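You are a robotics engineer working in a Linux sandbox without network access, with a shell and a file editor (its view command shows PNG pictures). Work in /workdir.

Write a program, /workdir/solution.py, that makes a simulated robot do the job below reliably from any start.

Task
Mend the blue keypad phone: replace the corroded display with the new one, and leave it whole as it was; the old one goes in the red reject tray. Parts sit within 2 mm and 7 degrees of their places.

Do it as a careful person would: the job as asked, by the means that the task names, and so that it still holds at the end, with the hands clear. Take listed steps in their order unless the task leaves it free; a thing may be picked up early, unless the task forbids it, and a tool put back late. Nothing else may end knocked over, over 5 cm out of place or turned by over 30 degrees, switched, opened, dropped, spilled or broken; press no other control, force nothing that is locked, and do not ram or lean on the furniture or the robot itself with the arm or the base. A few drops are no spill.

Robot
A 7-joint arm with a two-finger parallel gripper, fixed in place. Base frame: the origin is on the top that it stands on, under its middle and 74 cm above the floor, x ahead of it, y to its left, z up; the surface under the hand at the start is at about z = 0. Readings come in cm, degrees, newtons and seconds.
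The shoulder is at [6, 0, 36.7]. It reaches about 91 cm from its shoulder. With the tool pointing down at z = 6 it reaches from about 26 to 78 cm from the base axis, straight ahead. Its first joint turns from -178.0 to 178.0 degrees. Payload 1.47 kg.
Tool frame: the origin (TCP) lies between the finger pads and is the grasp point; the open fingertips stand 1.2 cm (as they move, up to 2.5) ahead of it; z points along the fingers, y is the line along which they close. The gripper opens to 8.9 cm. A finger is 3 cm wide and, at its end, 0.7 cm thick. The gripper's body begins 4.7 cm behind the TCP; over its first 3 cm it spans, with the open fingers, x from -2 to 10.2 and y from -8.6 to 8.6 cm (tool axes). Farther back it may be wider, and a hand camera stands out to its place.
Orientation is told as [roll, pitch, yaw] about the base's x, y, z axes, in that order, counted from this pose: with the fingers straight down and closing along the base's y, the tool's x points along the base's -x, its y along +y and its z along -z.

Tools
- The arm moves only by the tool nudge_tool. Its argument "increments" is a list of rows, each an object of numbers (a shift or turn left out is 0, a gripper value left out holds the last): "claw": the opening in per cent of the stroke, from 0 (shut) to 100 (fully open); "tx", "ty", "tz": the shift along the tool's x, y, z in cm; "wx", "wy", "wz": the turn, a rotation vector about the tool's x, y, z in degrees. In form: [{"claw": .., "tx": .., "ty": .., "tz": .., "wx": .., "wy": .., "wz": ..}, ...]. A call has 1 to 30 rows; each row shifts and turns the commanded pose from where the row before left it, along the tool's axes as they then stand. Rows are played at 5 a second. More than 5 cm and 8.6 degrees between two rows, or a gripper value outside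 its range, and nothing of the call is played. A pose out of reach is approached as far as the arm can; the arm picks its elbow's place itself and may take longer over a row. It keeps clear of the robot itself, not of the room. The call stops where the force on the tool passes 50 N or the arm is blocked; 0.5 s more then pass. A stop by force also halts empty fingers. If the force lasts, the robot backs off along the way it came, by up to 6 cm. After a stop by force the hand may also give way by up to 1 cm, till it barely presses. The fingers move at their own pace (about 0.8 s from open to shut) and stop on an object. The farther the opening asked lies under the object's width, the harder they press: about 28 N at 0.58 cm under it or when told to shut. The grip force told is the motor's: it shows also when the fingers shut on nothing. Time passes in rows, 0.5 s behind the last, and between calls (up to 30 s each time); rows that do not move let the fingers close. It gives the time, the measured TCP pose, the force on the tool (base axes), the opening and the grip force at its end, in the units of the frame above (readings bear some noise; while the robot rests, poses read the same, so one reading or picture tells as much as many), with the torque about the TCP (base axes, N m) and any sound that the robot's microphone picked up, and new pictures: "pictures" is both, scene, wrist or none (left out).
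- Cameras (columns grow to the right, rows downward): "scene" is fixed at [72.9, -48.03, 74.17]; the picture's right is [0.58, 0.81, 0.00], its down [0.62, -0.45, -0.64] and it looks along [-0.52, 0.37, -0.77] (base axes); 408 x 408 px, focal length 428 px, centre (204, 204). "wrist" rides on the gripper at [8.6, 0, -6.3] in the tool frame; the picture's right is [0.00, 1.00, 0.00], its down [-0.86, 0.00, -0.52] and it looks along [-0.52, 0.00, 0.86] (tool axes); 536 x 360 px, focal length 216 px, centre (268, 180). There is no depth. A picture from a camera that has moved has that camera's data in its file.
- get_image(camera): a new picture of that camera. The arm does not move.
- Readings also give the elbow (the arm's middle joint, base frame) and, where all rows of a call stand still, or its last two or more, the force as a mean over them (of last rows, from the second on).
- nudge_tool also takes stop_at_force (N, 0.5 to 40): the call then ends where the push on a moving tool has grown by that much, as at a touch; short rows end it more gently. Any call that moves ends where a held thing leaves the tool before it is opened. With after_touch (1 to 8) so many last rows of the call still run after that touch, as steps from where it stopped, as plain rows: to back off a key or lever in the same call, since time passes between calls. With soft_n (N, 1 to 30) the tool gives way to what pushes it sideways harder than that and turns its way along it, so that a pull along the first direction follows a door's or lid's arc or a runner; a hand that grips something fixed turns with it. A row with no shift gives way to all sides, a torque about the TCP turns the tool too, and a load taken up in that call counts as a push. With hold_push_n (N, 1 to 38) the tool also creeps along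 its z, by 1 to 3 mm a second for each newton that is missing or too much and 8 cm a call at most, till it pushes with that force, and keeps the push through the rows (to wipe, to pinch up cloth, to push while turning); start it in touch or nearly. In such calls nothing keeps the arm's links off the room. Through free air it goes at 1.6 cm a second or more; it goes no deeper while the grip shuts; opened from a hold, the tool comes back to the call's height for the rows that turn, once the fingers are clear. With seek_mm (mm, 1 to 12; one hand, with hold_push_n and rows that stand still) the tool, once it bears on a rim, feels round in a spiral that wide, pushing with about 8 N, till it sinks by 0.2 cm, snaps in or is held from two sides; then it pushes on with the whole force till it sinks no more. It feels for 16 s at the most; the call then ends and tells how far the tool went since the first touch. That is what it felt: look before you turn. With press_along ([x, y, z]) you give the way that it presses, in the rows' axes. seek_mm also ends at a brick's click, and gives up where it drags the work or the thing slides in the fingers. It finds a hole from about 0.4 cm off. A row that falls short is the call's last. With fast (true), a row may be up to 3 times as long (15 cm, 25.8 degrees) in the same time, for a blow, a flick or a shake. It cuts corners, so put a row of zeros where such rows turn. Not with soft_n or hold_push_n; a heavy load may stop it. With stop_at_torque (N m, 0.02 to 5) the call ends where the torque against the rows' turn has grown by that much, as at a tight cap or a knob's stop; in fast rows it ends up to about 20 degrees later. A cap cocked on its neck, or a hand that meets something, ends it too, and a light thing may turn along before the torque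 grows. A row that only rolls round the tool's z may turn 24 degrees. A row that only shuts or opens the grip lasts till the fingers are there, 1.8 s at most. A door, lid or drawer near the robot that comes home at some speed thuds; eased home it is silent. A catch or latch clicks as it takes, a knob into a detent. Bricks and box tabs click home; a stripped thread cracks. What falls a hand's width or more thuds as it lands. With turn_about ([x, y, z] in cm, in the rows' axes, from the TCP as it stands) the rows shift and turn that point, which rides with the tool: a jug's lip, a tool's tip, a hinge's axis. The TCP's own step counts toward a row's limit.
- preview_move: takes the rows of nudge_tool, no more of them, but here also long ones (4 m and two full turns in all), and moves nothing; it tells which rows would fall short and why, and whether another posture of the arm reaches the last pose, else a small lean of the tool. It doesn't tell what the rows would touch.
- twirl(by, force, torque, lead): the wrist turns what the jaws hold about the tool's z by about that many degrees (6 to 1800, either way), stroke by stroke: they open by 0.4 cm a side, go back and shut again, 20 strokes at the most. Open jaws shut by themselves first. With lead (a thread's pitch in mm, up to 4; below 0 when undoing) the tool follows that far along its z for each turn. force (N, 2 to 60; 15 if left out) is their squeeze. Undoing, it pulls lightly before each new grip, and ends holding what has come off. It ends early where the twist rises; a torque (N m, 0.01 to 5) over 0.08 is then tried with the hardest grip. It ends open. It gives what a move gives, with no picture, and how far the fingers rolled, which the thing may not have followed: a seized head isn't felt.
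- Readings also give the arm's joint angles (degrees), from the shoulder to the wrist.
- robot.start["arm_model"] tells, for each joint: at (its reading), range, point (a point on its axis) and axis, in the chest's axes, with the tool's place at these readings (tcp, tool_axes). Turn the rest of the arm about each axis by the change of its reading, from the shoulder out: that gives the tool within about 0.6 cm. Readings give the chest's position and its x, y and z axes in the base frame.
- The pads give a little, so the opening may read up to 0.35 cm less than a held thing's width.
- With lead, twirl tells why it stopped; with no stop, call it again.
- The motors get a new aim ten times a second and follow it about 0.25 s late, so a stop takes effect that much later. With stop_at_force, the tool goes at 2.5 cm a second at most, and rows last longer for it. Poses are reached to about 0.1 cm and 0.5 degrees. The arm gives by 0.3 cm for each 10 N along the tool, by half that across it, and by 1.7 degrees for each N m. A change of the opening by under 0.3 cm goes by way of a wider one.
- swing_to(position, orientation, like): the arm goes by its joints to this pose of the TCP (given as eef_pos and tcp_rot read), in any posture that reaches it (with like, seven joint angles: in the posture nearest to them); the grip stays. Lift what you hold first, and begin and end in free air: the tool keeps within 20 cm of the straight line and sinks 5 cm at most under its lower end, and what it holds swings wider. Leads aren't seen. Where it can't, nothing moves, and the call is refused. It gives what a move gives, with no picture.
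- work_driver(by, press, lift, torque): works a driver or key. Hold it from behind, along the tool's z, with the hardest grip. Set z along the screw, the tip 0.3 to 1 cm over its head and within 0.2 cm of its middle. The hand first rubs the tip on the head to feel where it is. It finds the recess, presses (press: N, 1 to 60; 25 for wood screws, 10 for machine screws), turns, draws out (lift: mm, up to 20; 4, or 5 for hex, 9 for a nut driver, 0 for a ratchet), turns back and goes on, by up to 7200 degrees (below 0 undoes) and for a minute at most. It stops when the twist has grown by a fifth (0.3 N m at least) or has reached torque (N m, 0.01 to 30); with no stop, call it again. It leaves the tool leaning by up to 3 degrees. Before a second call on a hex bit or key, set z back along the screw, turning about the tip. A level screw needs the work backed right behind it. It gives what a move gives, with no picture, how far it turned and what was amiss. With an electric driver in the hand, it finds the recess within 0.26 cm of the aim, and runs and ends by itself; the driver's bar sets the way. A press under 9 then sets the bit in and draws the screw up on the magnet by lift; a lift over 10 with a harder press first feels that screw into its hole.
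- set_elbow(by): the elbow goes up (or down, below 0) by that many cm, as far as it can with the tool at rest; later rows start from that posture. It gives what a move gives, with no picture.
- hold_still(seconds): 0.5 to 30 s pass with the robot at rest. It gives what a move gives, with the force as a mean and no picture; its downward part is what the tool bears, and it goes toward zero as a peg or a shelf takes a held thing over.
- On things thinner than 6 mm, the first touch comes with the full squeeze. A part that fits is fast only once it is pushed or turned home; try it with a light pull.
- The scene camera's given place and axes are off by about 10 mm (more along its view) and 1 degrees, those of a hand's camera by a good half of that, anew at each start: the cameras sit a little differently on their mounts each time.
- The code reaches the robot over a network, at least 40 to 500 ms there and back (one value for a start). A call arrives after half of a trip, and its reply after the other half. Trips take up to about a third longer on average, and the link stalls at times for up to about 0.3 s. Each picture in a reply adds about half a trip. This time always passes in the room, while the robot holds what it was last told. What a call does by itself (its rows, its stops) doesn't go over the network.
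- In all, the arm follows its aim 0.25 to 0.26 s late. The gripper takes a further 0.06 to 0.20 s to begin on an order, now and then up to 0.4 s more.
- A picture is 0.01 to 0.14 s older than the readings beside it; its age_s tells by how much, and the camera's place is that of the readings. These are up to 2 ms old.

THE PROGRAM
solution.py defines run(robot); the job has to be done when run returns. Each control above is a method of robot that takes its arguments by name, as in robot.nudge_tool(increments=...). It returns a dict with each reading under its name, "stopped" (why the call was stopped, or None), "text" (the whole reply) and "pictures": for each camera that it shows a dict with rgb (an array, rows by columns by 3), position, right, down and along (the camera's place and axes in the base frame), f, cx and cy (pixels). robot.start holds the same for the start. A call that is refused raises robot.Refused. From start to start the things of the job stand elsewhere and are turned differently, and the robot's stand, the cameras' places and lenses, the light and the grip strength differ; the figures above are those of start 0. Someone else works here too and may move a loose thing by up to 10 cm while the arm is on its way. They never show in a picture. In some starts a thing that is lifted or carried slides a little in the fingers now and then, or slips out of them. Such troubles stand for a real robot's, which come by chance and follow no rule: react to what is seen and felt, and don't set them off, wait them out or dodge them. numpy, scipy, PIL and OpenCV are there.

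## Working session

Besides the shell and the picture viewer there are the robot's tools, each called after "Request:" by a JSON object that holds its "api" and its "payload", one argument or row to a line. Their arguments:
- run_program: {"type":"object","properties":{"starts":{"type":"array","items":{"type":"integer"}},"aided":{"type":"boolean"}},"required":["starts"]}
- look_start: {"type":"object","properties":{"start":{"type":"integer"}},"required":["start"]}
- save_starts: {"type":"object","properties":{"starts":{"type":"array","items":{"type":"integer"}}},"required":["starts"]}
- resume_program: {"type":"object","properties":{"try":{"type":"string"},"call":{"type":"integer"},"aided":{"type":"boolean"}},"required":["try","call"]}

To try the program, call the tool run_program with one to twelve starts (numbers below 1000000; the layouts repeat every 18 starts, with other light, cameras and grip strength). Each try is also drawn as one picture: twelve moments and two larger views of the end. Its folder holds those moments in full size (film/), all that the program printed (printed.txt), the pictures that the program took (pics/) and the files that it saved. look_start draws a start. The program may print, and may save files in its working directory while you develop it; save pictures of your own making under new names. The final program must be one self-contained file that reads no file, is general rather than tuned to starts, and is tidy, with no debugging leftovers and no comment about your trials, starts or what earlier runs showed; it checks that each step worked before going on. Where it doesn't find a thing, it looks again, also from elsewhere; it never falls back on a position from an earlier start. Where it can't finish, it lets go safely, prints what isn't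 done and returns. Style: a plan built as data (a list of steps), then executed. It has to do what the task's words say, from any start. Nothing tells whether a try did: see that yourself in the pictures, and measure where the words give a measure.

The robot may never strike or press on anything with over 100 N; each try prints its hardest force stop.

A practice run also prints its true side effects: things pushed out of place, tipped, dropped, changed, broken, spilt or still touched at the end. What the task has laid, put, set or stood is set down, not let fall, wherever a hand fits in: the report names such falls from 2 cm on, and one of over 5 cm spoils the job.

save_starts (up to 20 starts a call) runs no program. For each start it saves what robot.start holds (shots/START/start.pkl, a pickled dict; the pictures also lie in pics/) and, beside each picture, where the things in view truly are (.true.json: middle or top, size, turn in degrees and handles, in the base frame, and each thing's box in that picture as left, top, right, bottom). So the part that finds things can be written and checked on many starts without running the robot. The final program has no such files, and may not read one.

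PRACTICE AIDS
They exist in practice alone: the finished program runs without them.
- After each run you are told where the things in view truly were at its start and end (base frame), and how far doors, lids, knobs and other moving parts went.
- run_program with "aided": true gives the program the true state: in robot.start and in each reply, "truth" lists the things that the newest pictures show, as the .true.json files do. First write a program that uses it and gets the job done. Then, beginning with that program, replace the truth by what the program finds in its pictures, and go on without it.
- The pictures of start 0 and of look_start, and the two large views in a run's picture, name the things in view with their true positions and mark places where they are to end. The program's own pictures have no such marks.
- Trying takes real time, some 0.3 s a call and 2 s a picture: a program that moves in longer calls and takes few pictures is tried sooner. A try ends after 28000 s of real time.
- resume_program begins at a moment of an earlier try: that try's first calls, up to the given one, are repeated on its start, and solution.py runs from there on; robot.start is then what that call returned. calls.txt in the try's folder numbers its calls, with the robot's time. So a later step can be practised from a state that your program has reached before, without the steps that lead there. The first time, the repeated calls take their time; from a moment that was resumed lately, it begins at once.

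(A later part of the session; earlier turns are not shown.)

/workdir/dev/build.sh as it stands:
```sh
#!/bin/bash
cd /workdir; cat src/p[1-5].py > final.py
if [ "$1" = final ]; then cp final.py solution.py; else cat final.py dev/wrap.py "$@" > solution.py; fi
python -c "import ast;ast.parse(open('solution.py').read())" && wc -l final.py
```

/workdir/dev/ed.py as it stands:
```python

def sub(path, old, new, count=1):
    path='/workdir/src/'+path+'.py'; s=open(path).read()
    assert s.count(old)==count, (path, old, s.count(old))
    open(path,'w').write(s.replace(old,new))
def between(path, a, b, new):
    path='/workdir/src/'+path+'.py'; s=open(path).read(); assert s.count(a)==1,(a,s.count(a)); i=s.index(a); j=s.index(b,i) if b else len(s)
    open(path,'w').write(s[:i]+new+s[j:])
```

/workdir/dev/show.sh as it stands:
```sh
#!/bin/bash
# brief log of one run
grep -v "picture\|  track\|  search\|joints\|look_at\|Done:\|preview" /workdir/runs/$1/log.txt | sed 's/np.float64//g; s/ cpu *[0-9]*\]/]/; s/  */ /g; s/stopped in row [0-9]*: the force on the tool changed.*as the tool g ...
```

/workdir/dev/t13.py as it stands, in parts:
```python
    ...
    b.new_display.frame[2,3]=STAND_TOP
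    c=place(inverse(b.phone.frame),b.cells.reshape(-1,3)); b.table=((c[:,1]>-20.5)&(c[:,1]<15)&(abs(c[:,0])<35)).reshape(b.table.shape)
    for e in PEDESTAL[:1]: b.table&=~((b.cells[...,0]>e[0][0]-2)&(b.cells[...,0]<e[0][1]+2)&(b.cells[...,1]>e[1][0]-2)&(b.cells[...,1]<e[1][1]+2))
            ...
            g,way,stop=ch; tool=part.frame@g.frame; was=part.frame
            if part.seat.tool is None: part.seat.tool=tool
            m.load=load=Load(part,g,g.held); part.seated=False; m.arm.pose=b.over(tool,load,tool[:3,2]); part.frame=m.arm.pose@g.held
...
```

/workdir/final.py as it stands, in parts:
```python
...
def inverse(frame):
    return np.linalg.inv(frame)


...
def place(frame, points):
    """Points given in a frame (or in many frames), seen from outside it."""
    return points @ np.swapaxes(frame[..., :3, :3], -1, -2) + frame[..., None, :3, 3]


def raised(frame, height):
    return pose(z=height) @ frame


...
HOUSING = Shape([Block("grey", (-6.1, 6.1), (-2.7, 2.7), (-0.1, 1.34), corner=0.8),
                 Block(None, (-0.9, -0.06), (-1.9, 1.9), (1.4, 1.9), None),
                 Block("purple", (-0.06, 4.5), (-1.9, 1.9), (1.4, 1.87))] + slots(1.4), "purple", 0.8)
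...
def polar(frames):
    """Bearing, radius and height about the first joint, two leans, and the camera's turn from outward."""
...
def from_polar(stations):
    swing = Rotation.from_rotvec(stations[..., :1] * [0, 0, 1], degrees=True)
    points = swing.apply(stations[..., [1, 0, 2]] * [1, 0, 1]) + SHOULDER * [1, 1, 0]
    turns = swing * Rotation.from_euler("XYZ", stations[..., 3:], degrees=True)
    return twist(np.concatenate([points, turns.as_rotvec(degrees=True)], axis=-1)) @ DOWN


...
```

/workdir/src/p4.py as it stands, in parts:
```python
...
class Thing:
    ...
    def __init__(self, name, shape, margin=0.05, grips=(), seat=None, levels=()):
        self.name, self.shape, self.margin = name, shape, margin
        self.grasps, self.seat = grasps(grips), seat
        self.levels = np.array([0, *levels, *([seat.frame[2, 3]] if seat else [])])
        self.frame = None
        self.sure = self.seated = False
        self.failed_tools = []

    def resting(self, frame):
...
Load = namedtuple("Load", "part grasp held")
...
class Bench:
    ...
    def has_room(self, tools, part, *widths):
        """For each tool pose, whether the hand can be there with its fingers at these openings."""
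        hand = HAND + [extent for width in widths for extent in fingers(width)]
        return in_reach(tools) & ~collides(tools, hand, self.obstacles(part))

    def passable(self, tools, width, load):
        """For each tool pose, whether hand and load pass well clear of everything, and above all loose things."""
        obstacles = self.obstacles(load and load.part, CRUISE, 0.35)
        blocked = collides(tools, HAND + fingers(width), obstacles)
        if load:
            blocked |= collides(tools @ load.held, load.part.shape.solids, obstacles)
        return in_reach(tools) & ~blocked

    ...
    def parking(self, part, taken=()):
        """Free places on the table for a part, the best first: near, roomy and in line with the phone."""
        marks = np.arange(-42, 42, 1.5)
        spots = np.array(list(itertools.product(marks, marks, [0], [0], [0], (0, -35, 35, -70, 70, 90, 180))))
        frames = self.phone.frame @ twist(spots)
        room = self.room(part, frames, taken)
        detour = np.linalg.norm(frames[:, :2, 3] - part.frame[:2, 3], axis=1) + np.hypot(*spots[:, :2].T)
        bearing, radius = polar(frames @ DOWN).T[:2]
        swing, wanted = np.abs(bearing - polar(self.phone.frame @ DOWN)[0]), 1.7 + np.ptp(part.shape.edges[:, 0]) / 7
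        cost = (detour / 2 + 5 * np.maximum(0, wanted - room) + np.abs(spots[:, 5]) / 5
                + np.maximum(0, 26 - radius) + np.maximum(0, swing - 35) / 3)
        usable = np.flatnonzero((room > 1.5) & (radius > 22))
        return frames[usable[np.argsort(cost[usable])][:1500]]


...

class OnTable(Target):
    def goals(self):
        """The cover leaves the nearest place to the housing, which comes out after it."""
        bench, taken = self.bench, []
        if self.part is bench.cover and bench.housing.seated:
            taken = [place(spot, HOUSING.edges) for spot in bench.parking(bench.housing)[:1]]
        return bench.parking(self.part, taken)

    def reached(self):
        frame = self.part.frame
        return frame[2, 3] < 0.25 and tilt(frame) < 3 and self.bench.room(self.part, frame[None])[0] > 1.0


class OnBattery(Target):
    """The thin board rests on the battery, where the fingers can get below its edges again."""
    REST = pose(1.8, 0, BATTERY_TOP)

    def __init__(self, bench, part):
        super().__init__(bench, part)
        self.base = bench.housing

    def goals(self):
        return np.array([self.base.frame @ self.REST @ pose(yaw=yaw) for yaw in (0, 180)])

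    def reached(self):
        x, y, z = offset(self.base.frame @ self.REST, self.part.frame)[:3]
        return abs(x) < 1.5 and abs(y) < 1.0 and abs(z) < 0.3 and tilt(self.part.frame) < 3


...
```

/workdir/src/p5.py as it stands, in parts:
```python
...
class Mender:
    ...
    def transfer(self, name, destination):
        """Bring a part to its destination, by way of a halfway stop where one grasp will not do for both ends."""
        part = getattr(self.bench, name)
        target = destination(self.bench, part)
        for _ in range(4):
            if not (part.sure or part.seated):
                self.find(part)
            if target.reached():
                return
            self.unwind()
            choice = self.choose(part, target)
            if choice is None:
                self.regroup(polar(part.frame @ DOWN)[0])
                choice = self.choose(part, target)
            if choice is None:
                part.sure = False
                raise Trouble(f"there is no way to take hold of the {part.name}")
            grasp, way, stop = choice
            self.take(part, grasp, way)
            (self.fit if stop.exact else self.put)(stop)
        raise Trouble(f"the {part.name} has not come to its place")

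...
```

```bash
cd /workdir; dev/show.sh 039_start9 220 | grep -n "choose new" | head -12;  dev/show.sh 039_start7 220 | grep -n "choose new" | head -12; dev/show.sh 039_start7 220 | awk '/choose new/{c++} c>=1 && c<=4' | head -70
```

```text
52:[ 266 c122] choose new display InPhone ((3.8, -0.45, 0, 0, False, -35, 0, False, 3.3333333333333335), 4.8, 'psi 74', 'OnTable')
60:[ 300 c137] choose new display InPhone ((3.8, 0.15, 0.8, 0, False, 0, 0, False, 0.8), 4.8, 'psi -112', 'OnTable')
68:[ 338 c155] choose new display InPhone ((3.8, 0.15, 0, 0, False, 0, 0, False, 0.0), 4.8, 'psi -113', 'OnTable')
76:[ 362 c171] choose new display InPhone ((3.8, 0.15, 0, 0, False, 0, 0, False, 0.0), 4.8, 'psi -113', 'OnTable')
85:[ 387 c187] choose new display InPhone ((3.8, 0.15, 0, 0, False, 0, 0, False, 0.0), 4.8, 'psi -113', 'OnTable')
93:[ 412 c203] choose new display InPhone ((3.8, 0.15, 0, 0, False, 0, 0, False, 0.0), 4.8, 'psi -113', 'OnTable')
101:[ 433 c216] choose new display InPhone ((3.8, 0.15, 0, 0, False, 0, 0, False, 0.0), 4.8, 'psi -113', 'OnTable')
109:[ 471 c234] choose new display InPhone ((3.8, 0.15, 0, 0, False, 0, 0, False, 1.0), 4.3, 'psi -114', 'OnTable')
117:[ 498 c252] choose new display InPhone ((3.8, 0.15, 0, 0, False, 0, 0, False, 0.0), 4.8, 'psi -114', 'OnTable')
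125:[ 519 c266] choose new display InPhone ((3.8, 0.15, 0, 0, False, 0, 0, False, 0.0), 4.8, 'psi -113', 'OnTable')
133:[ 545 c283] choose new display InPhone ((3.8, 0.15, 0, 0, False, 0, 0, False, 0.0), 4.8, 'psi -114', 'OnTable')
142:[ 570 c298] choose new display InPhone ((3.8, 0.15, 0, 0, False, 0, 0, False, 0.0), 4.8, 'psi -113', 'OnTable')
44:[ 223 c102] choose new display InPhone ((3.8, 0.3, -0.8, 0, False, 0, 0, False, 3.8), 4.3, 'psi 94', 'InPhone')
51:[ 314 c131] choose new display InPhone ((3.8, -0.45, 0, 0, False, -20, 0, False, 2.333333333333333), 4.8, 'psi -85', 'OnTable')
60:[ 360 c152] choose new display InPhone ((4.4, 0.15, 0.8, 0, True, 0, 0, False, 1.8), 5.4, 'psi -0', 'OnTable')
69:[ 398 c170] choose new display InPhone ((4.4, 0.15, 0.8, 0, True, 0, 0, False, 1.8), 5.4, 'psi 0', 'OnTable')
77:[ 425 c187] choose new display InPhone ((4.4, 0.15, 0.8, 0, True, 0, 0, False, 1.8), 5.4, 'psi 1', 'OnTable')
86:[ 459 c204] choose new display InPhone ((4.4, 0.15, 0.8, 0, True, 0, 0, False, 1.8), 5.4, 'psi 0', 'OnTable')
94:[ 494 c223] choose new display InPhone ((4.4, 0.15, 0.8, 0, True, 0, 0, False, 1.8), 5.4, 'psi 1', 'OnTable')
102:[ 526 c240] choose new display InPhone ((4.4, 0.15, 0.8, 0, True, 0, 0, False, 1.8), 5.4, 'psi -0', 'OnTable')
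110:[ 557 c256] choose new display InPhone ((4.4, 0.15, 0.8, 0, True, 0, 0, False, 1.8), 5.4, 'psi -0', 'OnTable')
119:[ 590 c273] choose new display InPhone ((4.4, 0.15, 0.8, 0, True, 0, 0, False, 1.8), 5.4, 'psi -0', 'OnTable')
127:[ 614 c287] choose new display InPhone ((4.4, 0.15, 0.8, 0, True, 0, 0, False, 1.8), 5.4, 'psi 1', 'OnTable')
135:[ 652 c306] choose new display InPhone ((4.4, 0.15, 0.8, 0, True, 0, 0, False, 1.8), 5.4, 'psi 0', 'OnTable')
[ 223 c102] choose new display InPhone ((3.8, 0.3, -0.8, 0, False, 0, 0, False, 3.8), 4.3, 'psi 94', 'InPhone')
[ 232 c105] noted new display (13.09 5.87 1.27 yaw 27.9 tilt 0.0) TRUE (13.02 5.80 1.30 yaw 28.3 tilt 0)
[ 236 c107] feel False F 2.5 miss [0.02 0.06 1.6 ] None
[ 236 c107] reach_in False [-0.05 0.05 -1.6 0.2 -0.2 0. ]
[ 237 c108] PRINT Trying again: the fingers did not get down beside the new display.
[ 244 c110] swing [-112. 0. 0. 160. 0. 20. -0.] [-109. -32. -2. 147. -2. 64. 1.] 
[ 257 c116] noted new display (12.98 5.86 1.27 yaw 27.1 tilt 0.0) TRUE (13.02 5.80 1.30 yaw 28.3 tilt 0)
[ 314 c131] choose new display InPhone ((3.8, -0.45, 0, 0, False, -20, 0, False, 2.333333333333333), 4.8, 'psi -85', 'OnTable')
[ 320 c134] noted new display (13.03 5.92 1.27 yaw 27.9 tilt 0.0) TRUE (13.02 5.80 1.30 yaw 28.3 tilt 0)
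[ 324 c136] feel False F 2.5 miss [-0.12 -0.01 0.13] None
[ 327 c138] reach_in False [-0.15 -0.06 0.02 -0.05 0.2 0.14]
[ 329 c139] opening 3.1999999999999997 3.79
[ 336 c142] carried to (21.00 10.50 0.00 yaw 0.0 tilt 0.0) at (21.01 10.55 3.68 yaw 0.2 tilt 0.2)
[ 339 c143] feel True F 2.5 miss [-0.11 -0.01 0.53] (20.89 10.49 0.53 yaw 0.2 tilt 0.0)
[ 342 c146] noted new display (20.75 10.54 0.00 yaw -0.1 tilt 0.0) TRUE (20.70 10.43 0.00 yaw 0.3 tilt 0)
[ 348 c148] swing [-132. 0. 0. 160. 0. 20. -0.] [-129. -32. -3. 147. -1. 64. 1.] 
[ 360 c152] choose new display InPhone ((4.4, 0.15, 0.8, 0, True, 0, 0, False, 1.8), 5.4, 'psi -0', 'OnTable')
[ 364 c155] noted new display (20.73 10.46 0.00 yaw -0.1 tilt 0.0) TRUE (20.70 10.43 0.00 yaw 0.3 tilt 0)
[ 369 c157] feel False F 2.5 miss [-0.02 -0.08 0.11] None
[ 370 c158] reach_in False [-0.07 -0.04 -0.02 0.2 -0.2 -0.07]
[ 372 c159] opening 3.8000000000000003 4.41
[ 378 c162] carried to (21.00 10.50 0.00 yaw 0.0 tilt 0.0) at (21.01 10.58 3.07 yaw -0.0 tilt 0.1)
[ 383 c163] feel True F 2.5 miss [-0.08 -0.01 -0.01] (20.91 10.49 -0.01 yaw -0.0 tilt 0.1)
[ 386 c166] noted new display (20.90 10.51 0.00 yaw -0.1 tilt 0.0) TRUE (20.92 10.51 0.00 yaw 0.3 tilt 0)
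[ 391 c168] swing [-136. 0. 0. 160. 0. 20. -1.] [-133. -32. -3. 147. -2. 64. 1.] 
[ 398 c170] choose new display InPhone ((4.4, 0.15, 0.8, 0, True, 0, 0, False, 1.8), 5.4, 'psi 0', 'OnTable')
[ 402 c173] noted new display (20.89 10.51 0.00 yaw -0.0 tilt 0.0) TRUE (20.92 10.51 0.00 yaw 0.3 tilt 0)
[ 406 c175] feel False F 2.5 miss [-0.09 0.11 0.17] None
[ 411 c179] reach_in False [ 0.03 -0.03 0.04 -0.1 -0.2 0.19]
[ 413 c180] opening 3.8000000000000003 4.39
[ 418 c183] carried to (21.00 10.50 0.00 yaw 0.0 tilt 0.0) at (20.95 10.50 3.07 yaw -0.2 tilt 0.2)
[ 422 c184] feel True F 2.5 miss [0.05 0.04 0.04] (21.05 10.55 0.04 yaw 0.3 tilt 0.2)
[ 425 c187] noted new display (21.03 10.53 0.00 yaw 0.2 tilt 0.0) TRUE (21.06 10.51 0.00 yaw 0.3 tilt 0)
```

```bash
cd /workdir && dev/show.sh 039_start9 220 | sed -n 1,70p; awk '/choose new/{c++} c>=1 && c<=2' runs/039_start9/log.txt | grep preview | cut -c1-200 | head -40
```

```text
[ 29 c 11] calibrate 5 [-0.1 0.12 -0.65 -0.28 0.01 0.3 ] phone [24.77 17.71 0. ] 45.03184050805338 q [(1.04), (0.98), (0.91), (0.85), (0.91)] dir [(0.831), (0.956)] [ 0.1 -0.24 4.93]
[ 69 c 22] noted new display (16.17 15.54 1.27 yaw 10.3 tilt 0.0) TRUE (16.19 15.51 1.30 yaw 10.0 tilt 0)
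[ 118 c 30] noted reject tray (-18.45 -5.30 0.00 yaw -179.7 tilt 0.0) TRUE (-18.40 -5.33 0.00 yaw -0.0 tilt 0)
[ 124 c 31] choose battery cover OnTable ((5.6, 0.1, 0, 0.0, False, 0, 0, False, 0.0), 6.6, 'psi 2', 'OnTable')
[ 127 c 34] noted battery cover (0.01 0.00 3.30 yaw 0.4 tilt 0.0) TRUE (0.06 -0.04 3.30 yaw -0.0 tilt 0)
[ 131 c 36] feel False F 2.5 miss [-0.04 0.03 -0.04] None
[ 135 c 40] reach_in False [ 0.04 0.05 -0.06 0. 0.1 -0.11]
[ 135 c 41] close_up [ 0.01 0.01 -0. 0. 0.05 -0.35] vs seen False in tool [ -0.05 0.03 -2.35 0.07 0. 179.55] w 6.58
[ 138 c 42] opening 5.0 5.6
[ 140 c 43] EVENT None ['heard: pop']
[ 144 c 45] carried to (-18.00 4.50 0.00 yaw -0.0 tilt 0.0) at (-18.02 4.47 2.83 yaw -0.0 tilt 0.2)
[ 147 c 46] feel True F 2.5 miss [ 0.03 0.1 -0. ] (-17.97 4.59 0.00 yaw -0.0 tilt 0.2)
[ 150 c 49] noted battery cover (-18.11 4.58 0.00 yaw -0.3 tilt 0.0) TRUE (-17.97 4.57 0.00 yaw -0.0 tilt 0)
[ 150 c 49] choose inner housing OnTable ((5.4, 0.4, 0, 0.0, False, 0, 0, False, 0.0), 6.4, 'psi 2', 'OnTable')
[ 155 c 52] noted inner housing (-0.00 -0.00 1.90 yaw 0.1 tilt 0.0) TRUE (0.06 -0.04 1.90 yaw -0.0 tilt 0)
[ 159 c 54] feel False F 2.5 miss [-0.07 0.05 0.09] None
[ 160 c 55] reach_in False [ 0.03 0.16 0.03 0.2 -0.4 -0.35]
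[ 160 c 56] close_up [ 0. 0.02 0. -0. 0.03 -0.07] vs seen False in tool [ -0.01 0.14 -2.6 -0.67 0.31 179.59] w 6.35
[ 162 c 57] opening 4.800000000000001 5.45
[ 165 c 58] EVENT None ['heard: pop']
[ 168 c 60] EVENT stopped in row 8: the held thing left the tool []
[ 170 c 62] PRINT Trying again: the part slipped out of the fingers.
[ 178 c 67] swing [ 67. 0. 0. 160. 0. 20. 0.] [ 67. -32. -0. 147. 1. 64. -1.] 
[ 181 c 70] noted inner housing (-0.78 -8.94 0.00 yaw 6.2 tilt 0.0) TRUE (-0.80 -8.95 0.00 yaw 6.0 tilt 0)
[ 187 c 71] choose inner housing OnTable ((5.4, 0.8, -1.2, 0.0, False, 0, 0, False, 2.2), 6.4, 'psi -10', 'OnTable')
[ 189 c 74] noted inner housing (-0.76 -8.92 0.00 yaw 6.3 tilt 0.0) TRUE (-0.80 -8.95 0.00 yaw 6.0 tilt 0)
[ 193 c 76] feel False F 2.5 miss [ 0.12 -0.02 0.1 ] None
[ 194 c 77] reach_in False [-0.11 -0.02 -0.01 -0.2 -0.1 -0.12]
[ 196 c 78] opening 4.800000000000001 5.37
[ 202 c 81] carried to (-0.00 -12.00 0.00 yaw -0.0 tilt 0.0) at (0.07 -12.01 3.18 yaw 0.2 tilt 0.1)
[ 205 c 82] feel True F 2.5 miss [0.01 0.03 0. ] (0.01 -11.97 0.00 yaw 0.2 tilt 0.1)
[ 208 c 85] noted inner housing (-0.04 -11.98 0.00 yaw 0.0 tilt 0.0) TRUE (-0.02 -11.99 0.00 yaw -0.0 tilt 0)
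[ 210 c 86] choose circuit board OnBattery ((4.5, -0.35, 0, 0.0, False, 0, 0, False, 0.0), 5.5, 'psi 2', 'OnBattery')
[ 213 c 89] noted circuit board (0.02 -0.01 2.50 yaw 0.3 tilt 0.0) TRUE (0.13 0.03 2.50 yaw -0.0 tilt 0)
[ 217 c 91] feel False F 2.5 miss [-0.08 -0.03 0.17] None
[ 219 c 93] reach_in False [ 0.04 -0.04 0.02 -0.1 -0. 0.03]
[ 219 c 94] close_up [-0.04 0.01 0. -0. -0. -0.29] vs seen False in tool [ 0. -0.05 -2. 0. -0.16 179.74] w 5.57
[ 222 c 95] opening 3.9 4.53
[ 227 c 98] carried to (1.76 -11.98 2.00 yaw 0.0 tilt 0.0) at (1.75 -11.95 3.35 yaw 0.3 tilt 0.2)
[ 230 c 99] feel True F 2.5 miss [-0.04 -0.05 0.02] (1.72 -12.03 2.02 yaw -0.2 tilt 0.2)
[ 233 c102] noted circuit board (1.77 -12.04 2.00 yaw -0.4 tilt 0.0) TRUE (1.89 -12.06 2.00 yaw -0.0 tilt 0)
[ 238 c103] choose corroded display InTray ((3.8, 0.15, 0, 0, False, 0, 0, False, 0.0), 4.8, 'psi 2', 'InTray')
[ 241 c106] noted corroded display (-2.98 -0.00 2.00 yaw -0.2 tilt 0.0) TRUE (-2.98 0.03 2.00 yaw -0.0 tilt 0)
[ 245 c108] feel False F 2.5 miss [ 0.01 -0.02 0.06] None
[ 249 c112] reach_in False [-0. -0.03 -0.09 0.2 0.1 -0.54]
[ 249 c113] close_up [-0.02 -0.01 0. -0. -0.02 0.17] vs seen False in tool [ 0.02 -0.03 -2.67 0.19 0.31 179.64] w 4.77
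[ 252 c114] opening 3.1999999999999997 3.77
[ 259 c117] carried to (-18.45 -5.30 0.40 yaw 0.3 tilt 0.0) at (-18.51 -5.28 3.20 yaw 0.3 tilt 0.2)
[ 259 c118] noted reject tray (-18.40 -5.20 0.00 yaw -179.5 tilt 0.0) TRUE (-18.40 -5.33 0.00 yaw -0.0 tilt 0)
[ 263 c119] feel True F 2.5 miss [-0.07 0.03 0.05] (-18.52 -5.25 0.45 yaw 0.4 tilt 0.3)
[ 266 c122] noted corroded display (-18.55 -5.28 0.40 yaw 0.1 tilt 0.0) TRUE (-18.54 -5.33 0.40 yaw -0.0 tilt 0)
[ 266 c122] choose new display InPhone ((3.8, -0.45, 0, 0, False, -35, 0, False, 3.3333333333333335), 4.8, 'psi 74', 'OnTable')
[ 282 c126] noted new display (16.17 15.54 1.27 yaw 9.9 tilt 0.0) TRUE (16.19 15.51 1.30 yaw 10.0 tilt 0)
[ 286 c128] feel False F 2.5 miss [ 0.08 -0.05 0.16] None
[ 287 c129] reach_in False [ 0.08 -0.02 -0.03 0.29 -0.2 -0.12]
[ 289 c130] opening 3.1999999999999997 3.82
[ 295 c133] carried to (15.00 24.00 0.00 yaw -0.0 tilt 0.0) at (15.04 24.22 3.42 yaw 0.2 tilt 0.2)
[ 297 c134] feel True F 2.5 miss [-0.07 -0.16 0.39] (14.94 23.84 0.39 yaw -0.2 tilt 0.2)
[ 300 c137] noted new display (14.89 23.82 0.00 yaw 0.1 tilt 0.0) TRUE (14.92 23.85 0.00 yaw -0.0 tilt 0)
[ 300 c137] choose new display InPhone ((3.8, 0.15, 0.8, 0, False, 0, 0, False, 0.8), 4.8, 'psi -112', 'OnTable')
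[ 317 c141] noted new display (14.84 23.85 0.00 yaw 0.4 tilt 0.0) TRUE (14.92 23.85 0.00 yaw -0.0 tilt 0)
[ 320 c143] feel False F 2.5 miss [-0.05 0.01 0.08] None
[ 324 c147] reach_in False [-0.04 -0.01 0.05 -0.2 0.1 -0.16]
[ 326 c148] opening 3.1999999999999997 3.8
[ 331 c151] carried to (15.00 24.00 0.00 yaw -0.0 tilt 0.0) at (14.97 23.93 3.09 yaw -0.0 tilt 0.2)
[ 335 c152] feel True F 2.5 miss [-0.03 0.12 0.03] (14.97 24.13 0.03 yaw 0.1 tilt 0.2)
[ 338 c155] noted new display (15.00 24.07 0.00 yaw 0.2 tilt 0.0) TRUE (15.06 24.14 0.00 yaw -0.0 tilt 0)
[ 338 c155] choose new display InPhone ((3.8, 0.15, 0, 0, False, 0, 0, False, 0.0), 4.8, 'psi -113', 'OnTable')
[ 342 c158] noted new display (14.99 24.12 0.00 yaw -0.0 tilt 0.0) TRUE (15.06 24.14 0.00 yaw -0.0 tilt 0)
[ 346 c160] feel False F 2.5 miss [-0.07 0.07 0.16] None
```

View /workdir/runs/039_start9/film.png

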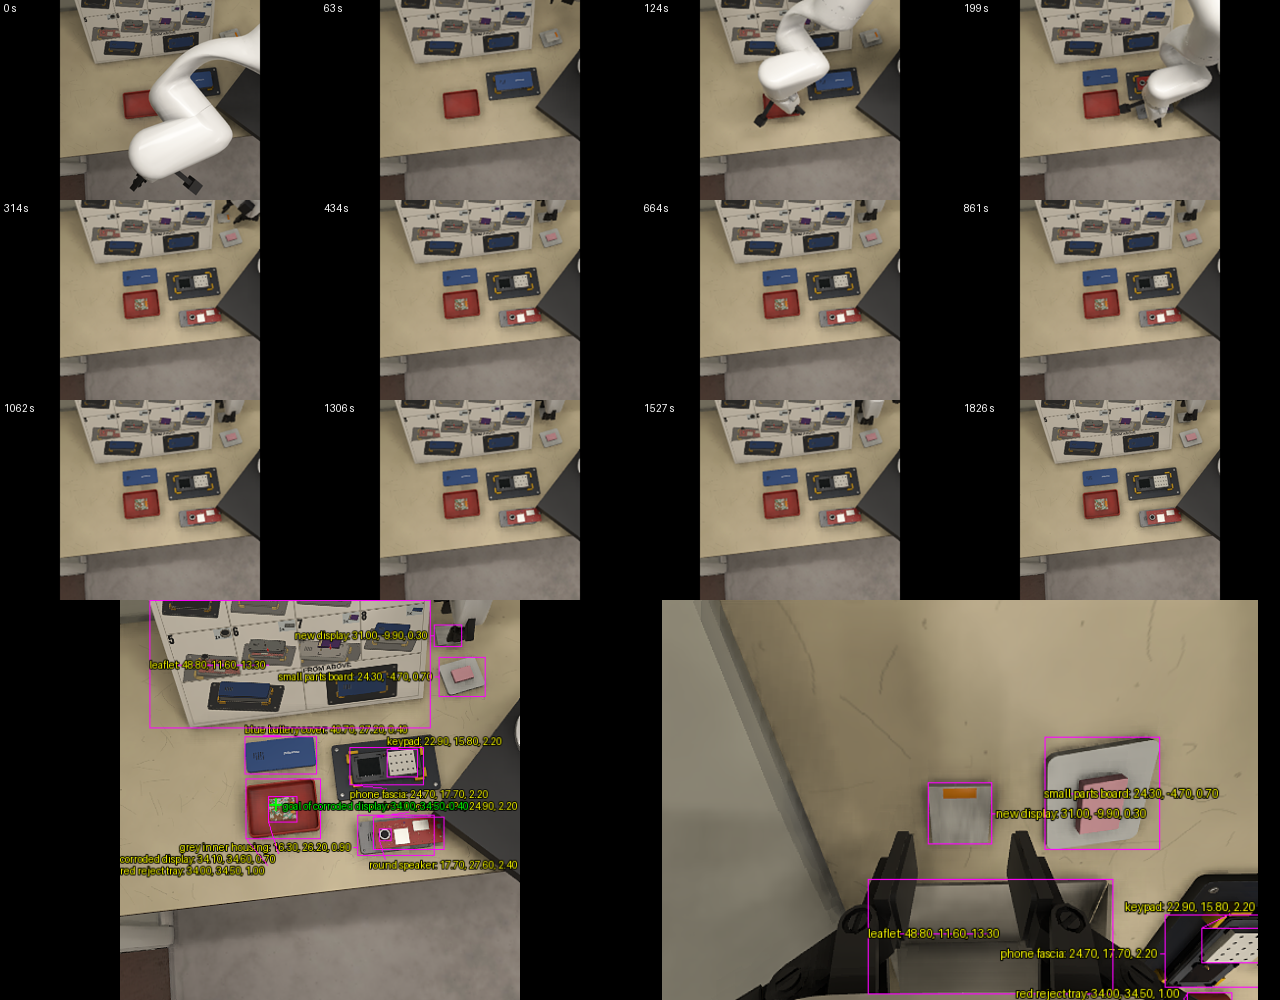

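```bash
cd /workdir/dev && cat > /tmp/e.py <<'EOF'
from ed import *
between('p4', 'class OnTable(Target):', '    def reached(self):', '''class OnTable(Target):
    def goals(self):
        """Places with a straight way back to the phone first.  The cover leaves the nearest one to the housing."""
        bench, taken = self.bench, []
        if self.part is bench.cover and bench.housing.seated:
            taken = [place(spot, HOUSING.edges) for spot in bench.parking(bench.housing)[:1]]
        goals = bench.parking(self.part, taken)
        if self.part.seat.tool is None or not len(goals):
            return goals
        return goals[np.argsort(~self.lead_home(goals), kind="stable")]

    def lead_home(self, goals):
        """For each goal, whether the part can be held there as it is in its seat, and be brought straight over that."""
        bench, part, seat = self.bench, self.part, self.part.seat
        load, width = Load(part, None, inverse(seat.tool) @ seat.seen), np.ptp(part.shape.edges[:, 1]) + 1
        tools = goals @ inverse(load.held)
        there, home = polar(raised(tools, seat.seen[2, 3] + 1.5)), polar(raised(seat.tool, 1.5))
        easy = bench.has_room(tools, part, width) & (np.abs(there[:, 5]) < max(75, abs(home[5]) + 10))
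        for share in np.linspace(0, 0.9, 10):
            if easy.any():
                easy[easy] = bench.passable(from_polar(there[easy] * (1 - share) + home * share), width, load)
        return easy

''')
sub('p4', '''                + np.maximum(0, 26 - radius) + np.maximum(0, swing - 35) / 3)
''', '''                + np.maximum(0, 26 - radius) + np.maximum(0, swing - 35) / 3)
        for dead_end in part.dead_ends:
            cost += 15 * (np.linalg.norm(frames[:, :2, 3] - dead_end[:2, 3], axis=1) < 8)
''')
sub('p4', '        self.failed_tools = []\n', '        self.failed_tools, self.dead_ends = [], []\n')
sub('p5', '''            grasp, way, stop = choice
''', '''            grasp, way, stop = choice
            if stop is not target:
                part.dead_ends.append(part.frame)
''')
EOF
PYTHONPATH=. python /tmp/e.py && cd .. && dev/build.sh && awk 'length>120' src/*.py; cd dev; sed -i 's/(c\[:,1\]<15)&(abs(c\[:,0\])<35)/(c[:,1]<33)\&(c[:,0]<38)\&(c[:,0]>-45)/; s/if part.seat.tool is None: part.seat.tool=tool/if part.seat.tool is None: part.seat.tool=tool; part.seat.seen=part.frame\n            if stop is not target: part.dead_ends.append(part.frame)/' t13.py; (python t13.py 0 1 2 3 4 5 6 7 8 > /tmp/a.txt 2>&1 & python t13.py 9 10 11 12 13 14 15 16 17 > /tmp/b.txt 2>&1; wait); cat /tmp/a.txt /tmp/b.txt | grep -v ^leaf
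```

```text
1564 final.py
== layout 0
  new display       InPhone   tip 0.15 x 0.0 e0 lean 0 skew 0 op 4.8 psi 28 -> (-3.0 0.0 2.0 y0 t0) r 28 psi 21 legs 1 3 top 3.6 2.0s
== layout 1
  new display       OnTable   tip -0.45 x 0.0 e1 lean 10 skew 0 op 5.4 psi -17 -> (-24.0 10.5 0.0 y0 t0) r 54 psi -69 legs 1 2 top 3.8 9.3s
  new display       InPhone   tip 0.15 x 0.0 e0 lean 0 skew 0 op 4.8 psi 22 -> (-3.0 -0.0 2.0 y0 t0) r 30 psi 18 legs 1 1 top 3.3 2.4s
== layout 2
  new display       OnTable   tip -0.45 x 0.8 e1 lean -20 skew 8 op 5.7 psi -165 -> (-13.5 -4.5 0.0 y0 t0) r 36 psi 106 legs 3 4 top 4.5 9.4s
  new display       InPhone   tip 0.15 x 0.0 e0 lean 0 skew 0 op 4.8 psi 16 -> (-3.0 0.0 2.0 y0 t0) r 28 psi 31 legs 2 1 top 3.3 2.9s
== layout 3
  new display       OnTable   tip -0.45 x -1.5 e0 lean 10 skew 0 op 4.8 psi 59 -> (-13.5 6.0 0.0 y0 t0) r 41 psi 30 legs 1 4 top 4.5 7.3s
  new display       InPhone   tip 0.15 x 0.0 e0 lean 0 skew 0 op 4.8 psi 31 -> (-3.0 0.0 2.0 y0 t0) r 28 psi 31 legs 1 1 top 3.3 2.8s
== layout 4
  new display       OnTable   tip -0.45 x 0.0 e1 lean 10 skew -8 op 5.7 psi -14 -> (-28.5 7.5 0.0 y0 t0) r 51 psi -70 legs 4 4 top 3.9 9.8s
  new display       InPhone   tip 0.15 x 0.0 e0 lean 0 skew 0 op 4.8 psi 20 -> (-3.0 0.0 2.0 y0 t0) r 24 psi 24 legs 1 1 top 3.3 1.2s
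== layout 5
  new display       OnTable   tip 0.15 x -1.5 e0 lean 0 skew 0 op 4.8 psi 49 -> (-16.5 -7.5 0.0 y0 t0) r 39 psi 10 legs 3 1 top 3.1 5.0s
  new display       InPhone   tip 0.15 x 0.0 e0 lean 0 skew 0 op 4.8 psi 10 -> (-3.0 0.0 2.0 y0 t0) r 28 psi 31 legs 1 1 top 3.3 1.8s
== layout 6
  new display       OnTable   tip -0.45 x 0.0 e0 lean 20 skew 0 op 4.8 psi 67 -> (-27.0 3.0 0.0 y-0 t0) r 49 psi 11 legs 1 4 top 4.0 5.8s
  new display       InPhone   tip 0.15 x 0.0 e0 lean 0 skew 0 op 4.8 psi 10 -> (-3.0 0.0 2.0 y-0 t0) r 24 psi 14 legs 1 1 top 3.3 1.6s
== layout 7
  new display       InPhone   tip 0.15 x -0.8 e0 lean 0 skew 0 op 4.8 psi 95 -> (-3.0 0.0 2.0 y0 t0) r 28 psi 30 legs 3 1 top 3.3 1.9s
== layout 8
  new display       OnTable   tip -0.45 x 0.0 e0 lean 10 skew 0 op 4.8 psi 8 -> (-12.0 -16.5 0.0 y0 t0) r 39 psi -11 legs 1 2 top 3.5 5.0s
  new display       InPhone   tip 0.15 x 0.0 e0 lean 0 skew 0 op 4.8 psi -11 -> (-3.0 -0.0 2.0 y0 t0) r 30 psi 18 legs 1 1 top 3.3 2.3s
== layout 9
  new display       OnTable   tip -0.45 x 0.0 e0 lean -35 skew 0 op 4.8 psi 74 -> (-15.0 -15.0 0.0 y-0 t0) r 43 psi -23 legs 2 2 top 15.3 72.5s
  new display       InPhone   tip 0.15 x 0.0 e0 lean 0 skew 0 op 4.8 psi -19 -> (-3.0 0.0 2.0 y-0 t0) r 29 psi 1 legs 2 1 top 3.3 2.5s
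== layout 10
  new display       OnTable   tip -0.45 x 0.8 e1 lean -30 skew 0 op 5.4 psi 156 -> (-13.5 3.0 0.0 y-0 t0) r 40 psi 96 legs 1 2 top 3.6 6.1s
  new display       InPhone   tip 0.15 x 0.0 e0 lean 0 skew 0 op 4.8 psi 5 -> (-3.0 0.0 2.0 y-0 t0) r 29 psi 1 legs 3 1 top 3.3 2.1s
== layout 11
  new display       InPhone   tip 0.15 x 0.0 e0 lean 0 skew 0 op 4.8 psi 29 -> (-3.0 0.0 2.0 y0 t0) r 32 psi -7 legs 1 3 top 3.6 1.4s
== layout 12
  new display       OnTable   tip -0.45 x 0.8 e0 lean 10 skew 0 op 4.8 psi 36 -> (-13.5 4.5 0.0 y0 t0) r 41 psi 20 legs 3 3 top 4.0 6.4s
  new display       InPhone   tip 0.15 x 0.0 e0 lean 0 skew 0 op 4.8 psi 19 -> (-3.0 -0.0 2.0 y0 t0) r 30 psi 18 legs 1 1 top 3.3 2.0s
== layout 13
  new display       OnTable   tip -0.45 x 0.0 e0 lean 10 skew 0 op 4.8 psi 36 -> (-12.0 7.5 0.0 y35 t0) r 41 psi 59 legs 1 1 top 3.5 4.8s
  new display       InPhone   tip 0.15 x -0.8 e0 lean 0 skew 0 op 4.8 psi 58 -> (-3.0 -0.0 2.0 y0 t0) r 31 psi 17 legs 1 1 top 3.3 1.8s
== layout 14
  new display       OnTable   tip -0.45 x 0.0 e0 lean 10 skew 0 op 4.8 psi 24 -> (19.5 7.5 0.0 y0 t0) r 23 psi 74 legs 1 1 top 3.5 5.3s
  new display       InPhone   tip 0.15 x 0.0 e0 lean 0 skew 0 op 4.8 psi 74 -> (-3.0 -0.0 2.0 y0 t0) r 32 psi 26 legs 1 1 top 3.3 1.5s
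== layout 15
  new display       OnTable   tip -0.45 x -0.8 e0 lean 10 skew 0 op 4.8 psi 55 -> (-13.5 1.5 0.0 y0 t0) r 42 psi 15 legs 3 1 top 3.5 6.8s
  new display       InPhone   tip 0.15 x 0.0 e0 lean 0 skew 0 op 4.8 psi 15 -> (-3.0 -0.0 2.0 y0 t0) r 30 psi 18 legs 1 1 top 3.3 2.7s
== layout 16
  new display       InPhone   tip 0.15 x 0.0 e0 lean 0 skew 0 op 4.8 psi -41 -> (-3.0 0.0 2.0 y0 t0) r 28 psi -21 legs 1 3 top 3.6 2.1s
== layout 17
  new display       OnTable   tip -0.45 x -1.5 e0 lean 30 skew 0 op 4.8 psi 63 -> (-13.5 -7.5 0.0 y0 t0) r 39 psi -4 legs 1 1 top 3.5 2.9s
  new display       InPhone   tip 0.15 x 0.0 e0 lean 0 skew 0 op 4.8 psi -4 -> (-3.0 -0.0 2.0 y0 t0) r 27 psi 10 legs 1 1 top 3.3 1.1s
```

```bash
cd /workdir && awk '/choose new/{c++} c>=1 && c<=1' runs/039_start7/log.txt | cut -c1-220 | head -40; sed -n 104,109p runs/039_start7/calls.txt | cut -c1-400; dev/show.sh 039_start3 220 | tail -42; dev/show.sh 039_start12 220 | tail -32
```

```text
[  223 c102 cpu  59]   choose new display InPhone ((3.8, 0.3, -0.8, 0, False, 0, 0, False, 3.8), 4.3, 'psi 94', 'InPhone')
[  232 c104 cpu  59]       joints [  -9.   28.  -78.  170.   84.   28. -151.]
[  232 c105 cpu  59]       picture wrist 
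[  232 c105 cpu  60]     track new display 1 q 0.91 (13.09 5.87 1.25 yaw 27.9 tilt 0.7) from (13.04 5.81 1.27 yaw 27.8 tilt 0.0) TRUE (13.02 5.80 1.30 yaw 28.3 tilt 0)
[  232 c105 cpu  60]     noted new display (13.09 5.87 1.27 yaw 27.9 tilt 0.0) TRUE (13.02 5.80 1.30 yaw 28.3 tilt 0)
[  236 c107 cpu  60]     feel False F 2.5 miss [0.02 0.06 1.6 ] None
[  236 c107 cpu  60]     reach_in False [-0.05  0.05 -1.6   0.2  -0.2   0.  ]
[  237 c108 cpu  60] PRINT Trying again: the fingers did not get down beside the new display.
[  241 c109 cpu  61]       joints [  -2.   61. -127.  143.   45.   85.  -42.]
[  244 c110 cpu  61]       swing [-112.    0.    0.  160.    0.   20.   -0.] [-109.  -32.   -2.  147.   -2.   64.    1.] 
[  247 c111 cpu  61]       joints [-105.   -7.  -15.  174.   -8.   13.  -22.]
[  248 c113 cpu  61]       picture wrist 
[  248 c113 cpu  61]   look_at (13.09 5.87 1.27 yaw -134.7 tilt 0.0) 10 ('(13.31 8.79 9.90 yaw 135.4 tilt 0.0)', 'psi 27')
[  248 c113 cpu  62]     search new display 0.75 (13.33 5.67 0.12 yaw 23.6 tilt 10.7) 0.70 (12.04 7.20 2.78 yaw 20.4 tilt 20.1) 0.45 (13.79 5.20 0.59 yaw 59.1 tilt 14.0) TRUE (13.02 5.80 1.30 yaw 28.3 tilt 0)
[  256 c114 cpu  63]       joints [-125.   -8.   10.  175.    6.   13.   60.]
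[  257 c116 cpu  63]       picture wrist 
[  257 c116 cpu  63]   look_at (13.33 5.67 0.12 yaw -134.7 tilt 0.0) 10 ('(13.06 8.54 10.03 yaw 45.4 tilt 0.1)', 'psi -64')
[  257 c116 cpu  64]     search new display 0.92 (12.84 5.81 1.35 yaw 28.2 tilt 5.7) 0.86 (12.50 6.64 1.40 yaw 10.0 tilt 29.4) TRUE (13.02 5.80 1.30 yaw 28.3 tilt 0)
[  257 c116 cpu  64]     track new display 2 q 0.86 (12.91 5.89 1.41 yaw 25.2 tilt 8.1) from (13.33 5.67 0.12 yaw 23.6 tilt 10.7) TRUE (13.02 5.80 1.30 yaw 28.3 tilt 0)
[  257 c116 cpu  65]     track new display 2 q 0.86 (12.91 5.95 1.50 yaw 26.0 tilt 6.6) from (12.04 7.20 2.78 yaw 20.4 tilt 20.1) TRUE (13.02 5.80 1.30 yaw 28.3 tilt 0)
[  257 c116 cpu  65]     track new display 2 q 0.79 (13.06 5.77 0.95 yaw 31.9 tilt 10.7) from (13.79 5.20 0.59 yaw 59.1 tilt 14.0) TRUE (13.02 5.80 1.30 yaw 28.3 tilt 0)
[  257 c116 cpu  65]     track new display 2 q 0.86 (12.91 5.90 1.43 yaw 25.4 tilt 7.6) from (12.84 5.81 1.35 yaw 28.2 tilt 5.7) TRUE (13.02 5.80 1.30 yaw 28.3 tilt 0)
[  257 c116 cpu  66]     track new display 2 q 0.80 (12.78 6.22 1.35 yaw 25.1 tilt 17.6) from (12.50 6.64 1.40 yaw 10.0 tilt 29.4) TRUE (13.02 5.80 1.30 yaw 28.3 tilt 0)
[  257 c116 cpu  66]     track new display 2 q 0.86 (12.91 5.90 1.43 yaw 25.2 tilt 8.1) from (12.91 5.90 1.43 yaw 25.4 tilt 7.6) TRUE (13.02 5.80 1.30 yaw 28.3 tilt 0)
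[  257 c116 cpu  66]     noted new display (12.98 5.86 1.27 yaw 27.1 tilt 0.0) TRUE (13.02 5.80 1.30 yaw 28.3 tilt 0)
[  265 c117 cpu  69]       preview 16 row 15 (row 15: the arm would meet the robot's body; short by 1.8 cm and 0.0 degrees; another posture of the a
[  265 c117 cpu  69]       preview 18 row 17 (row 17: the arm would meet the robot's body; short by 1.7 cm and 0.0 degrees; another posture of the a
[  265 c117 cpu  69]       preview 22 row 21 (row 21: the arm would meet the robot's body; short by 1.8 cm and 0.0 degrees; another posture of the a
[  265 c117 cpu  69]       preview 16 row 15 (row 15: the arm would meet the robot's body; short by 1.8 cm and 0.0 degrees; another posture of the a
[  265 c117 cpu  69]       preview 16 row 15 (row 15: the arm would meet the robot's body; short by 2.1 cm and 0.0 degrees; no clear posture reaches
[  265 c117 cpu  69]       preview 18 row 17 (row 17: the arm would meet the robot's body; short by 2.0 cm and 0.0 degrees; no clear posture reaches
[  265 c117 cpu  70]       preview 22 row 21 (row 21: the arm would meet the robot's body; short by 2.0 cm and 0.0 degrees; no clear posture reaches
[  265 c117 cpu  70]       preview 16 row 15 (row 15: the arm would meet the robot's body; short by 2.1 cm and 0.0 degrees; no clear posture reaches
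[  269 c118 cpu  70]       preview 16 row 15 (row 15: the arm would meet the robot's body; short by 2.1 cm and 0.0 degrees; no clear posture reaches
[  269 c118 cpu  70]       preview 18 row 17 (row 17: the arm would meet the robot's body; short by 2.0 cm and 0.0 degrees; no clear posture reaches
[  269 c118 cpu  70]       preview 22 row 21 (row 21: the arm would meet the robot's body; short by 2.0 cm and 0.0 degrees; no clear posture reaches
[  269 c118 cpu  70]       preview 16 row 15 (row 15: the arm would meet the robot's body; short by 2.1 cm and 0.0 degrees; no clear posture reaches
[  269 c118 cpu  70]       preview 16 row 15 (row 15: the arm would meet the robot's body; short by 1.8 cm and 0.0 degrees; another posture of the a
[  269 c118 cpu  70]       preview 18 row 17 (row 17: the arm would meet the robot's body; short by 1.7 cm and 0.0 degrees; another posture of the a
[  269 c118 cpu  71]       preview 22 row 21 (row 21: the arm would meet the robot's body; short by 1.8 cm and 0.0 degrees; another posture of the a
104 176.3 s nudge_tool
105 177.5 s nudge_tool
106 178.7 s nudge_tool
107 179.8 s nudge_tool
108 180.0 s get_image
109 182.6 s nudge_tool
[ 296 c170] noted circuit board (-0.06 0.03 2.50 yaw 0.1 tilt 0.0) TRUE (0.12 0.09 2.50 yaw 0.1 tilt 0)
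[ 298 c171] choose inner housing InPhone ((5.4, 0.4, 0, 0.0, False, 0, 0, False, 0.0), 6.4, 'psi 5', 'InPhone')
[ 301 c174] noted inner housing (-3.05 -12.09 0.00 yaw 0.2 tilt 0.0) TRUE (-3.05 -12.00 0.00 yaw 0.1 tilt 0)
[ 305 c176] feel False F 2.5 miss [ 0.03 -0.02 0.17] None
[ 306 c177] reach_in False [-0.01 -0.01 -0.01 0.1 0.4 0.2 ]
[ 308 c178] opening 4.800000000000001 5.39
[ 314 c181] carried to (0.00 -0.00 1.90 yaw -0.0 tilt 0.0) at (0.00 -0.02 3.73 yaw 0.2 tilt 0.0)
[ 314 c182] close_up [-0.08 -0.08 0.19 0.16 0.8 0.32] vs seen [-0.07 -0.12 2.01 0.16 0.83 0.38] in tool [ 0.09 0.08 -2.45 1.26 -0.24 -179.67] w 5.39
[ 317 c184] lined [-0.02 0.01 0.01 -0.04 0.13 -0.22]
[ 320 c185] sink True F 2.5 z 4.66
[ 320 c185] miss [0.08 0.32 0.3 ] [-0.07 -0.01 0.3 -0.04 0.13 -0.22]
[ 321 c186] EVENT  ['heard: snap']
[ 321 c186] sink True F 12 z 4.51
[ 323 c188] close_up [-0.02 0. 0.01 -0.01 -0.05 -0.14] vs seen [-0.02 0. 0.01 -0.01 -0.05 -0.14] in tool [ 0.06 0.09 -2.39 0.67 -0.14 -179.7 ] w 6.44
[ 323 c188] miss [0.03 0.02 0.01] [-0.02 0. 0.01 -0.01 -0.05 -0.14]
[ 325 c190] noted inner housing (-0.01 0.00 1.90 yaw -0.3 tilt 0.0) TRUE (0.05 0.02 1.90 yaw 0.1 tilt 0)
[ 325 c190] choose battery cover InPhone ((5.6, 0.1, 0, 0.0, False, 0, 0, False, 0.0), 6.6, 'psi -1', 'InPhone')
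[ 330 c193] noted battery cover (-19.64 -15.05 0.00 yaw -0.1 tilt 0.0) TRUE (-19.52 -15.06 0.00 yaw 0.1 tilt 0)
[ 334 c195] feel False F 2.5 miss [-0. 0.05 0.12] None
[ 335 c196] reach_in False [ 0.01 0.05 -0.01 -0.2 -0.2 0.23]
[ 336 c197] opening 5.0 5.62
[ 344 c200] carried to (0.00 -0.00 3.30 yaw -0.0 tilt 0.0) at (0.04 0.03 4.29 yaw -0.2 tilt 0.1)
[ 344 c201] close_up [-0.07 -0.1 0.34 -0.37 1.63 0.71] vs seen [-0.03 -0.05 1.32 -0.27 1.65 0.52] in tool [ 0.06 0.1 -1.96 2.55 0.58 -179.27] w 5.62
[ 349 c202] carried to (-19.50 -15.00 0.00 yaw -0.0 tilt 0.0) at (-19.44 -15.13 3.40 yaw 0.4 tilt 0.4)
[ 351 c203] feel True F 2.5 miss [-0.1 0.03 0.42] (-19.60 -14.97 0.42 yaw -0.1 tilt 0.1)
[ 355 c206] noted battery cover (-19.27 -14.88 0.00 yaw -0.8 tilt 0.0) TRUE (-19.31 -14.85 0.00 yaw -0.9 tilt 0)
[ 355 c206] PRINT Trying again: the battery cover has slid too far in the fingers.
[ 355 c206] choose battery cover InPhone ((5.6, 0.1, 0, 0.0, False, 0, 0, False, 0.0), 6.6, 'psi -2', 'InPhone')
[ 358 c209] noted battery cover (-19.29 -14.89 0.00 yaw -0.8 tilt 0.0) TRUE (-19.31 -14.85 0.00 yaw -0.9 tilt 0)
[ 361 c211] feel False F 2.5 miss [0.1 0.03 0.11] None
[ 362 c212] reach_in False [-0.09 0.04 -0.01 0.1 0.2 0.06]
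[ 364 c213] opening 5.0 5.6
[ 371 c216] carried to (0.00 -0.00 3.30 yaw -0.0 tilt 0.0) at (0.09 0.01 4.38 yaw 0.1 tilt 0.1)
[ 371 c217] close_up [ 0.08 -0.02 0. -0. -0.06 -0.26] vs seen [ 0.18 0.02 1.08 0. -0.13 -0.14] in tool [ 0.01 0.02 -2.3 0.09 -0. 179.74] w 5.6
[ 378 c222] lined [ 0.01 0.02 -0.04 -0.1 0.27 -0.14]
[ 381 c223] EVENT  ['heard: snap']
[ 381 c223] sink True F 2.5 z 5.66
[ 381 c223] miss [0.07 0.08 0.06] [-0.04 0.06 0.06 -0.1 0.17 -0.04]
[ 382 c225] close_up [ 0.01 -0. 0. -0.01 -0.01 0. ] vs seen [ 0.01 -0. 0. -0.01 -0.01 0. ] in tool [ 0.03 -0.04 -2.22 0.53 0.14 179.79] w 6.61
[ 382 c225] miss [0.01 0.01 0. ] [ 0.01 -0. 0. -0.01 -0.01 0. ]
[ 385 c227] noted battery cover (0.01 0.00 3.30 yaw -0.1 tilt 0.0) TRUE (0.05 0.02 3.30 yaw 0.1 tilt 0)
[ 389 c229] END
[ 416 c204] feel False F 2.5 miss [-0.01 0.08 0.12] None
[ 418 c205] reach_in False [ 0.01 0.08 -0. 0.2 0. 0.16]
[ 420 c206] opening 4.800000000000001 5.38
[ 428 c209] carried to (0.00 0.00 1.90 yaw -0.0 tilt 0.0) at (0.03 0.14 3.90 yaw -0.1 tilt 0.5)
[ 428 c210] close_up [-0.03 0.04 0.01 -0. -0.05 -0.2 ] vs seen [-0.01 0.15 2. 0.5 -0.13 -0.32] in tool [ 0.02 -0.04 -2.62 0.09 -0. 179.8 ] w 5.38
[ 434 c214] lined [-0.01 -0. 0. -0.2 0.07 -0.32]
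[ 437 c215] sink True F 2.5 z 4.63
[ 437 c215] miss [0.08 0.11 0.1 ] [-0.03 0.03 0.1 -0.2 -0.03 -0.32]
[ 440 c216] EVENT  ['heard: snap']
[ 440 c216] sink True F 12 z 4.51
[ 441 c218] close_up [ 0. -0.01 0.01 -0.01 -0.05 -0.48] vs seen [ 0. -0.01 0.01 -0.01 -0.05 -0.48] in tool [ 0.04 -0.05 -2.38 0.12 0.3 179.64] w 6.45
[ 441 c218] miss [0.06 0.02 0.01] [ 0. -0.01 0.01 -0.01 -0.05 -0.48]
[ 444 c220] noted inner housing (0.01 0.04 1.90 yaw -0.7 tilt 0.0) TRUE (0.09 -0.05 1.90 yaw -0.6 tilt 0)
[ 444 c220] choose battery cover InPhone ((5.6, 0.1, 0, 0.0, False, 0, 0, False, 0.0), 6.6, 'psi -7', 'InPhone')
[ 452 c224] PRINT Trying again: the battery cover is not where it was.
[ 465 c233] noted battery cover (-12.33 -16.39 0.00 yaw -0.5 tilt 0.0) TRUE (-12.25 -16.40 0.00 yaw -0.6 tilt 0)
[ 470 c234] choose battery cover InPhone ((5.6, 0.1, 0, 0.0, False, 0, 0, False, 0.0), 6.6, 'psi -11', 'InPhone')
[ 473 c237] noted battery cover (-12.30 -16.40 0.00 yaw -0.6 tilt 0.0) TRUE (-12.25 -16.40 0.00 yaw -0.6 tilt 0)
[ 478 c239] feel False F 2.5 miss [0.13 0.02 0.13] None
[ 479 c240] reach_in False [-0.1 0.1 -0.02 0.3 0.2 0.09]
[ 481 c241] opening 5.0 5.54
[ 489 c244] carried to (0.00 0.00 3.30 yaw -0.0 tilt 0.0) at (0.06 -0.04 4.50 yaw -0.2 tilt 0.1)
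[ 489 c245] close_up [-0.02 0.02 -0. -0. -0.02 -0.34] vs seen [ 0.03 -0.06 1.2 -0.1 -0.12 -0.47] in tool [ 0.11 -0.02 -2.31 0.03 -0. 179.66] w 5.54
[ 503 c253] lined [-0.02 0.03 -0.03 -0.1 -0.12 0.13]
[ 506 c254] sink True F 2.5 z 5.71
[ 506 c254] miss [0.02 0.11 0.1 ] [-0. -0. 0.1 -0.1 -0.12 0.13]
[ 508 c255] EVENT  ['heard: snap']
[ 508 c255] sink True F 12 z 5.64
[ 510 c257] close_up [ 0. -0.01 0. -0. 0.01 -0.03] vs seen [ 0. -0.01 0. -0. 0.01 -0.03] in tool [ 0.23 -0.07 -2.11 -0.49 -0.01 179.51] w 6.58
[ 510 c257] miss [0.01 0. 0. ] [ 0. -0.01 0. -0. 0.01 -0.03]
[ 513 c259] noted battery cover (0.04 0.03 3.30 yaw -0.1 tilt 0.0) TRUE (0.09 -0.05 3.30 yaw 0.4 tilt 0)
[ 518 c261] END
```

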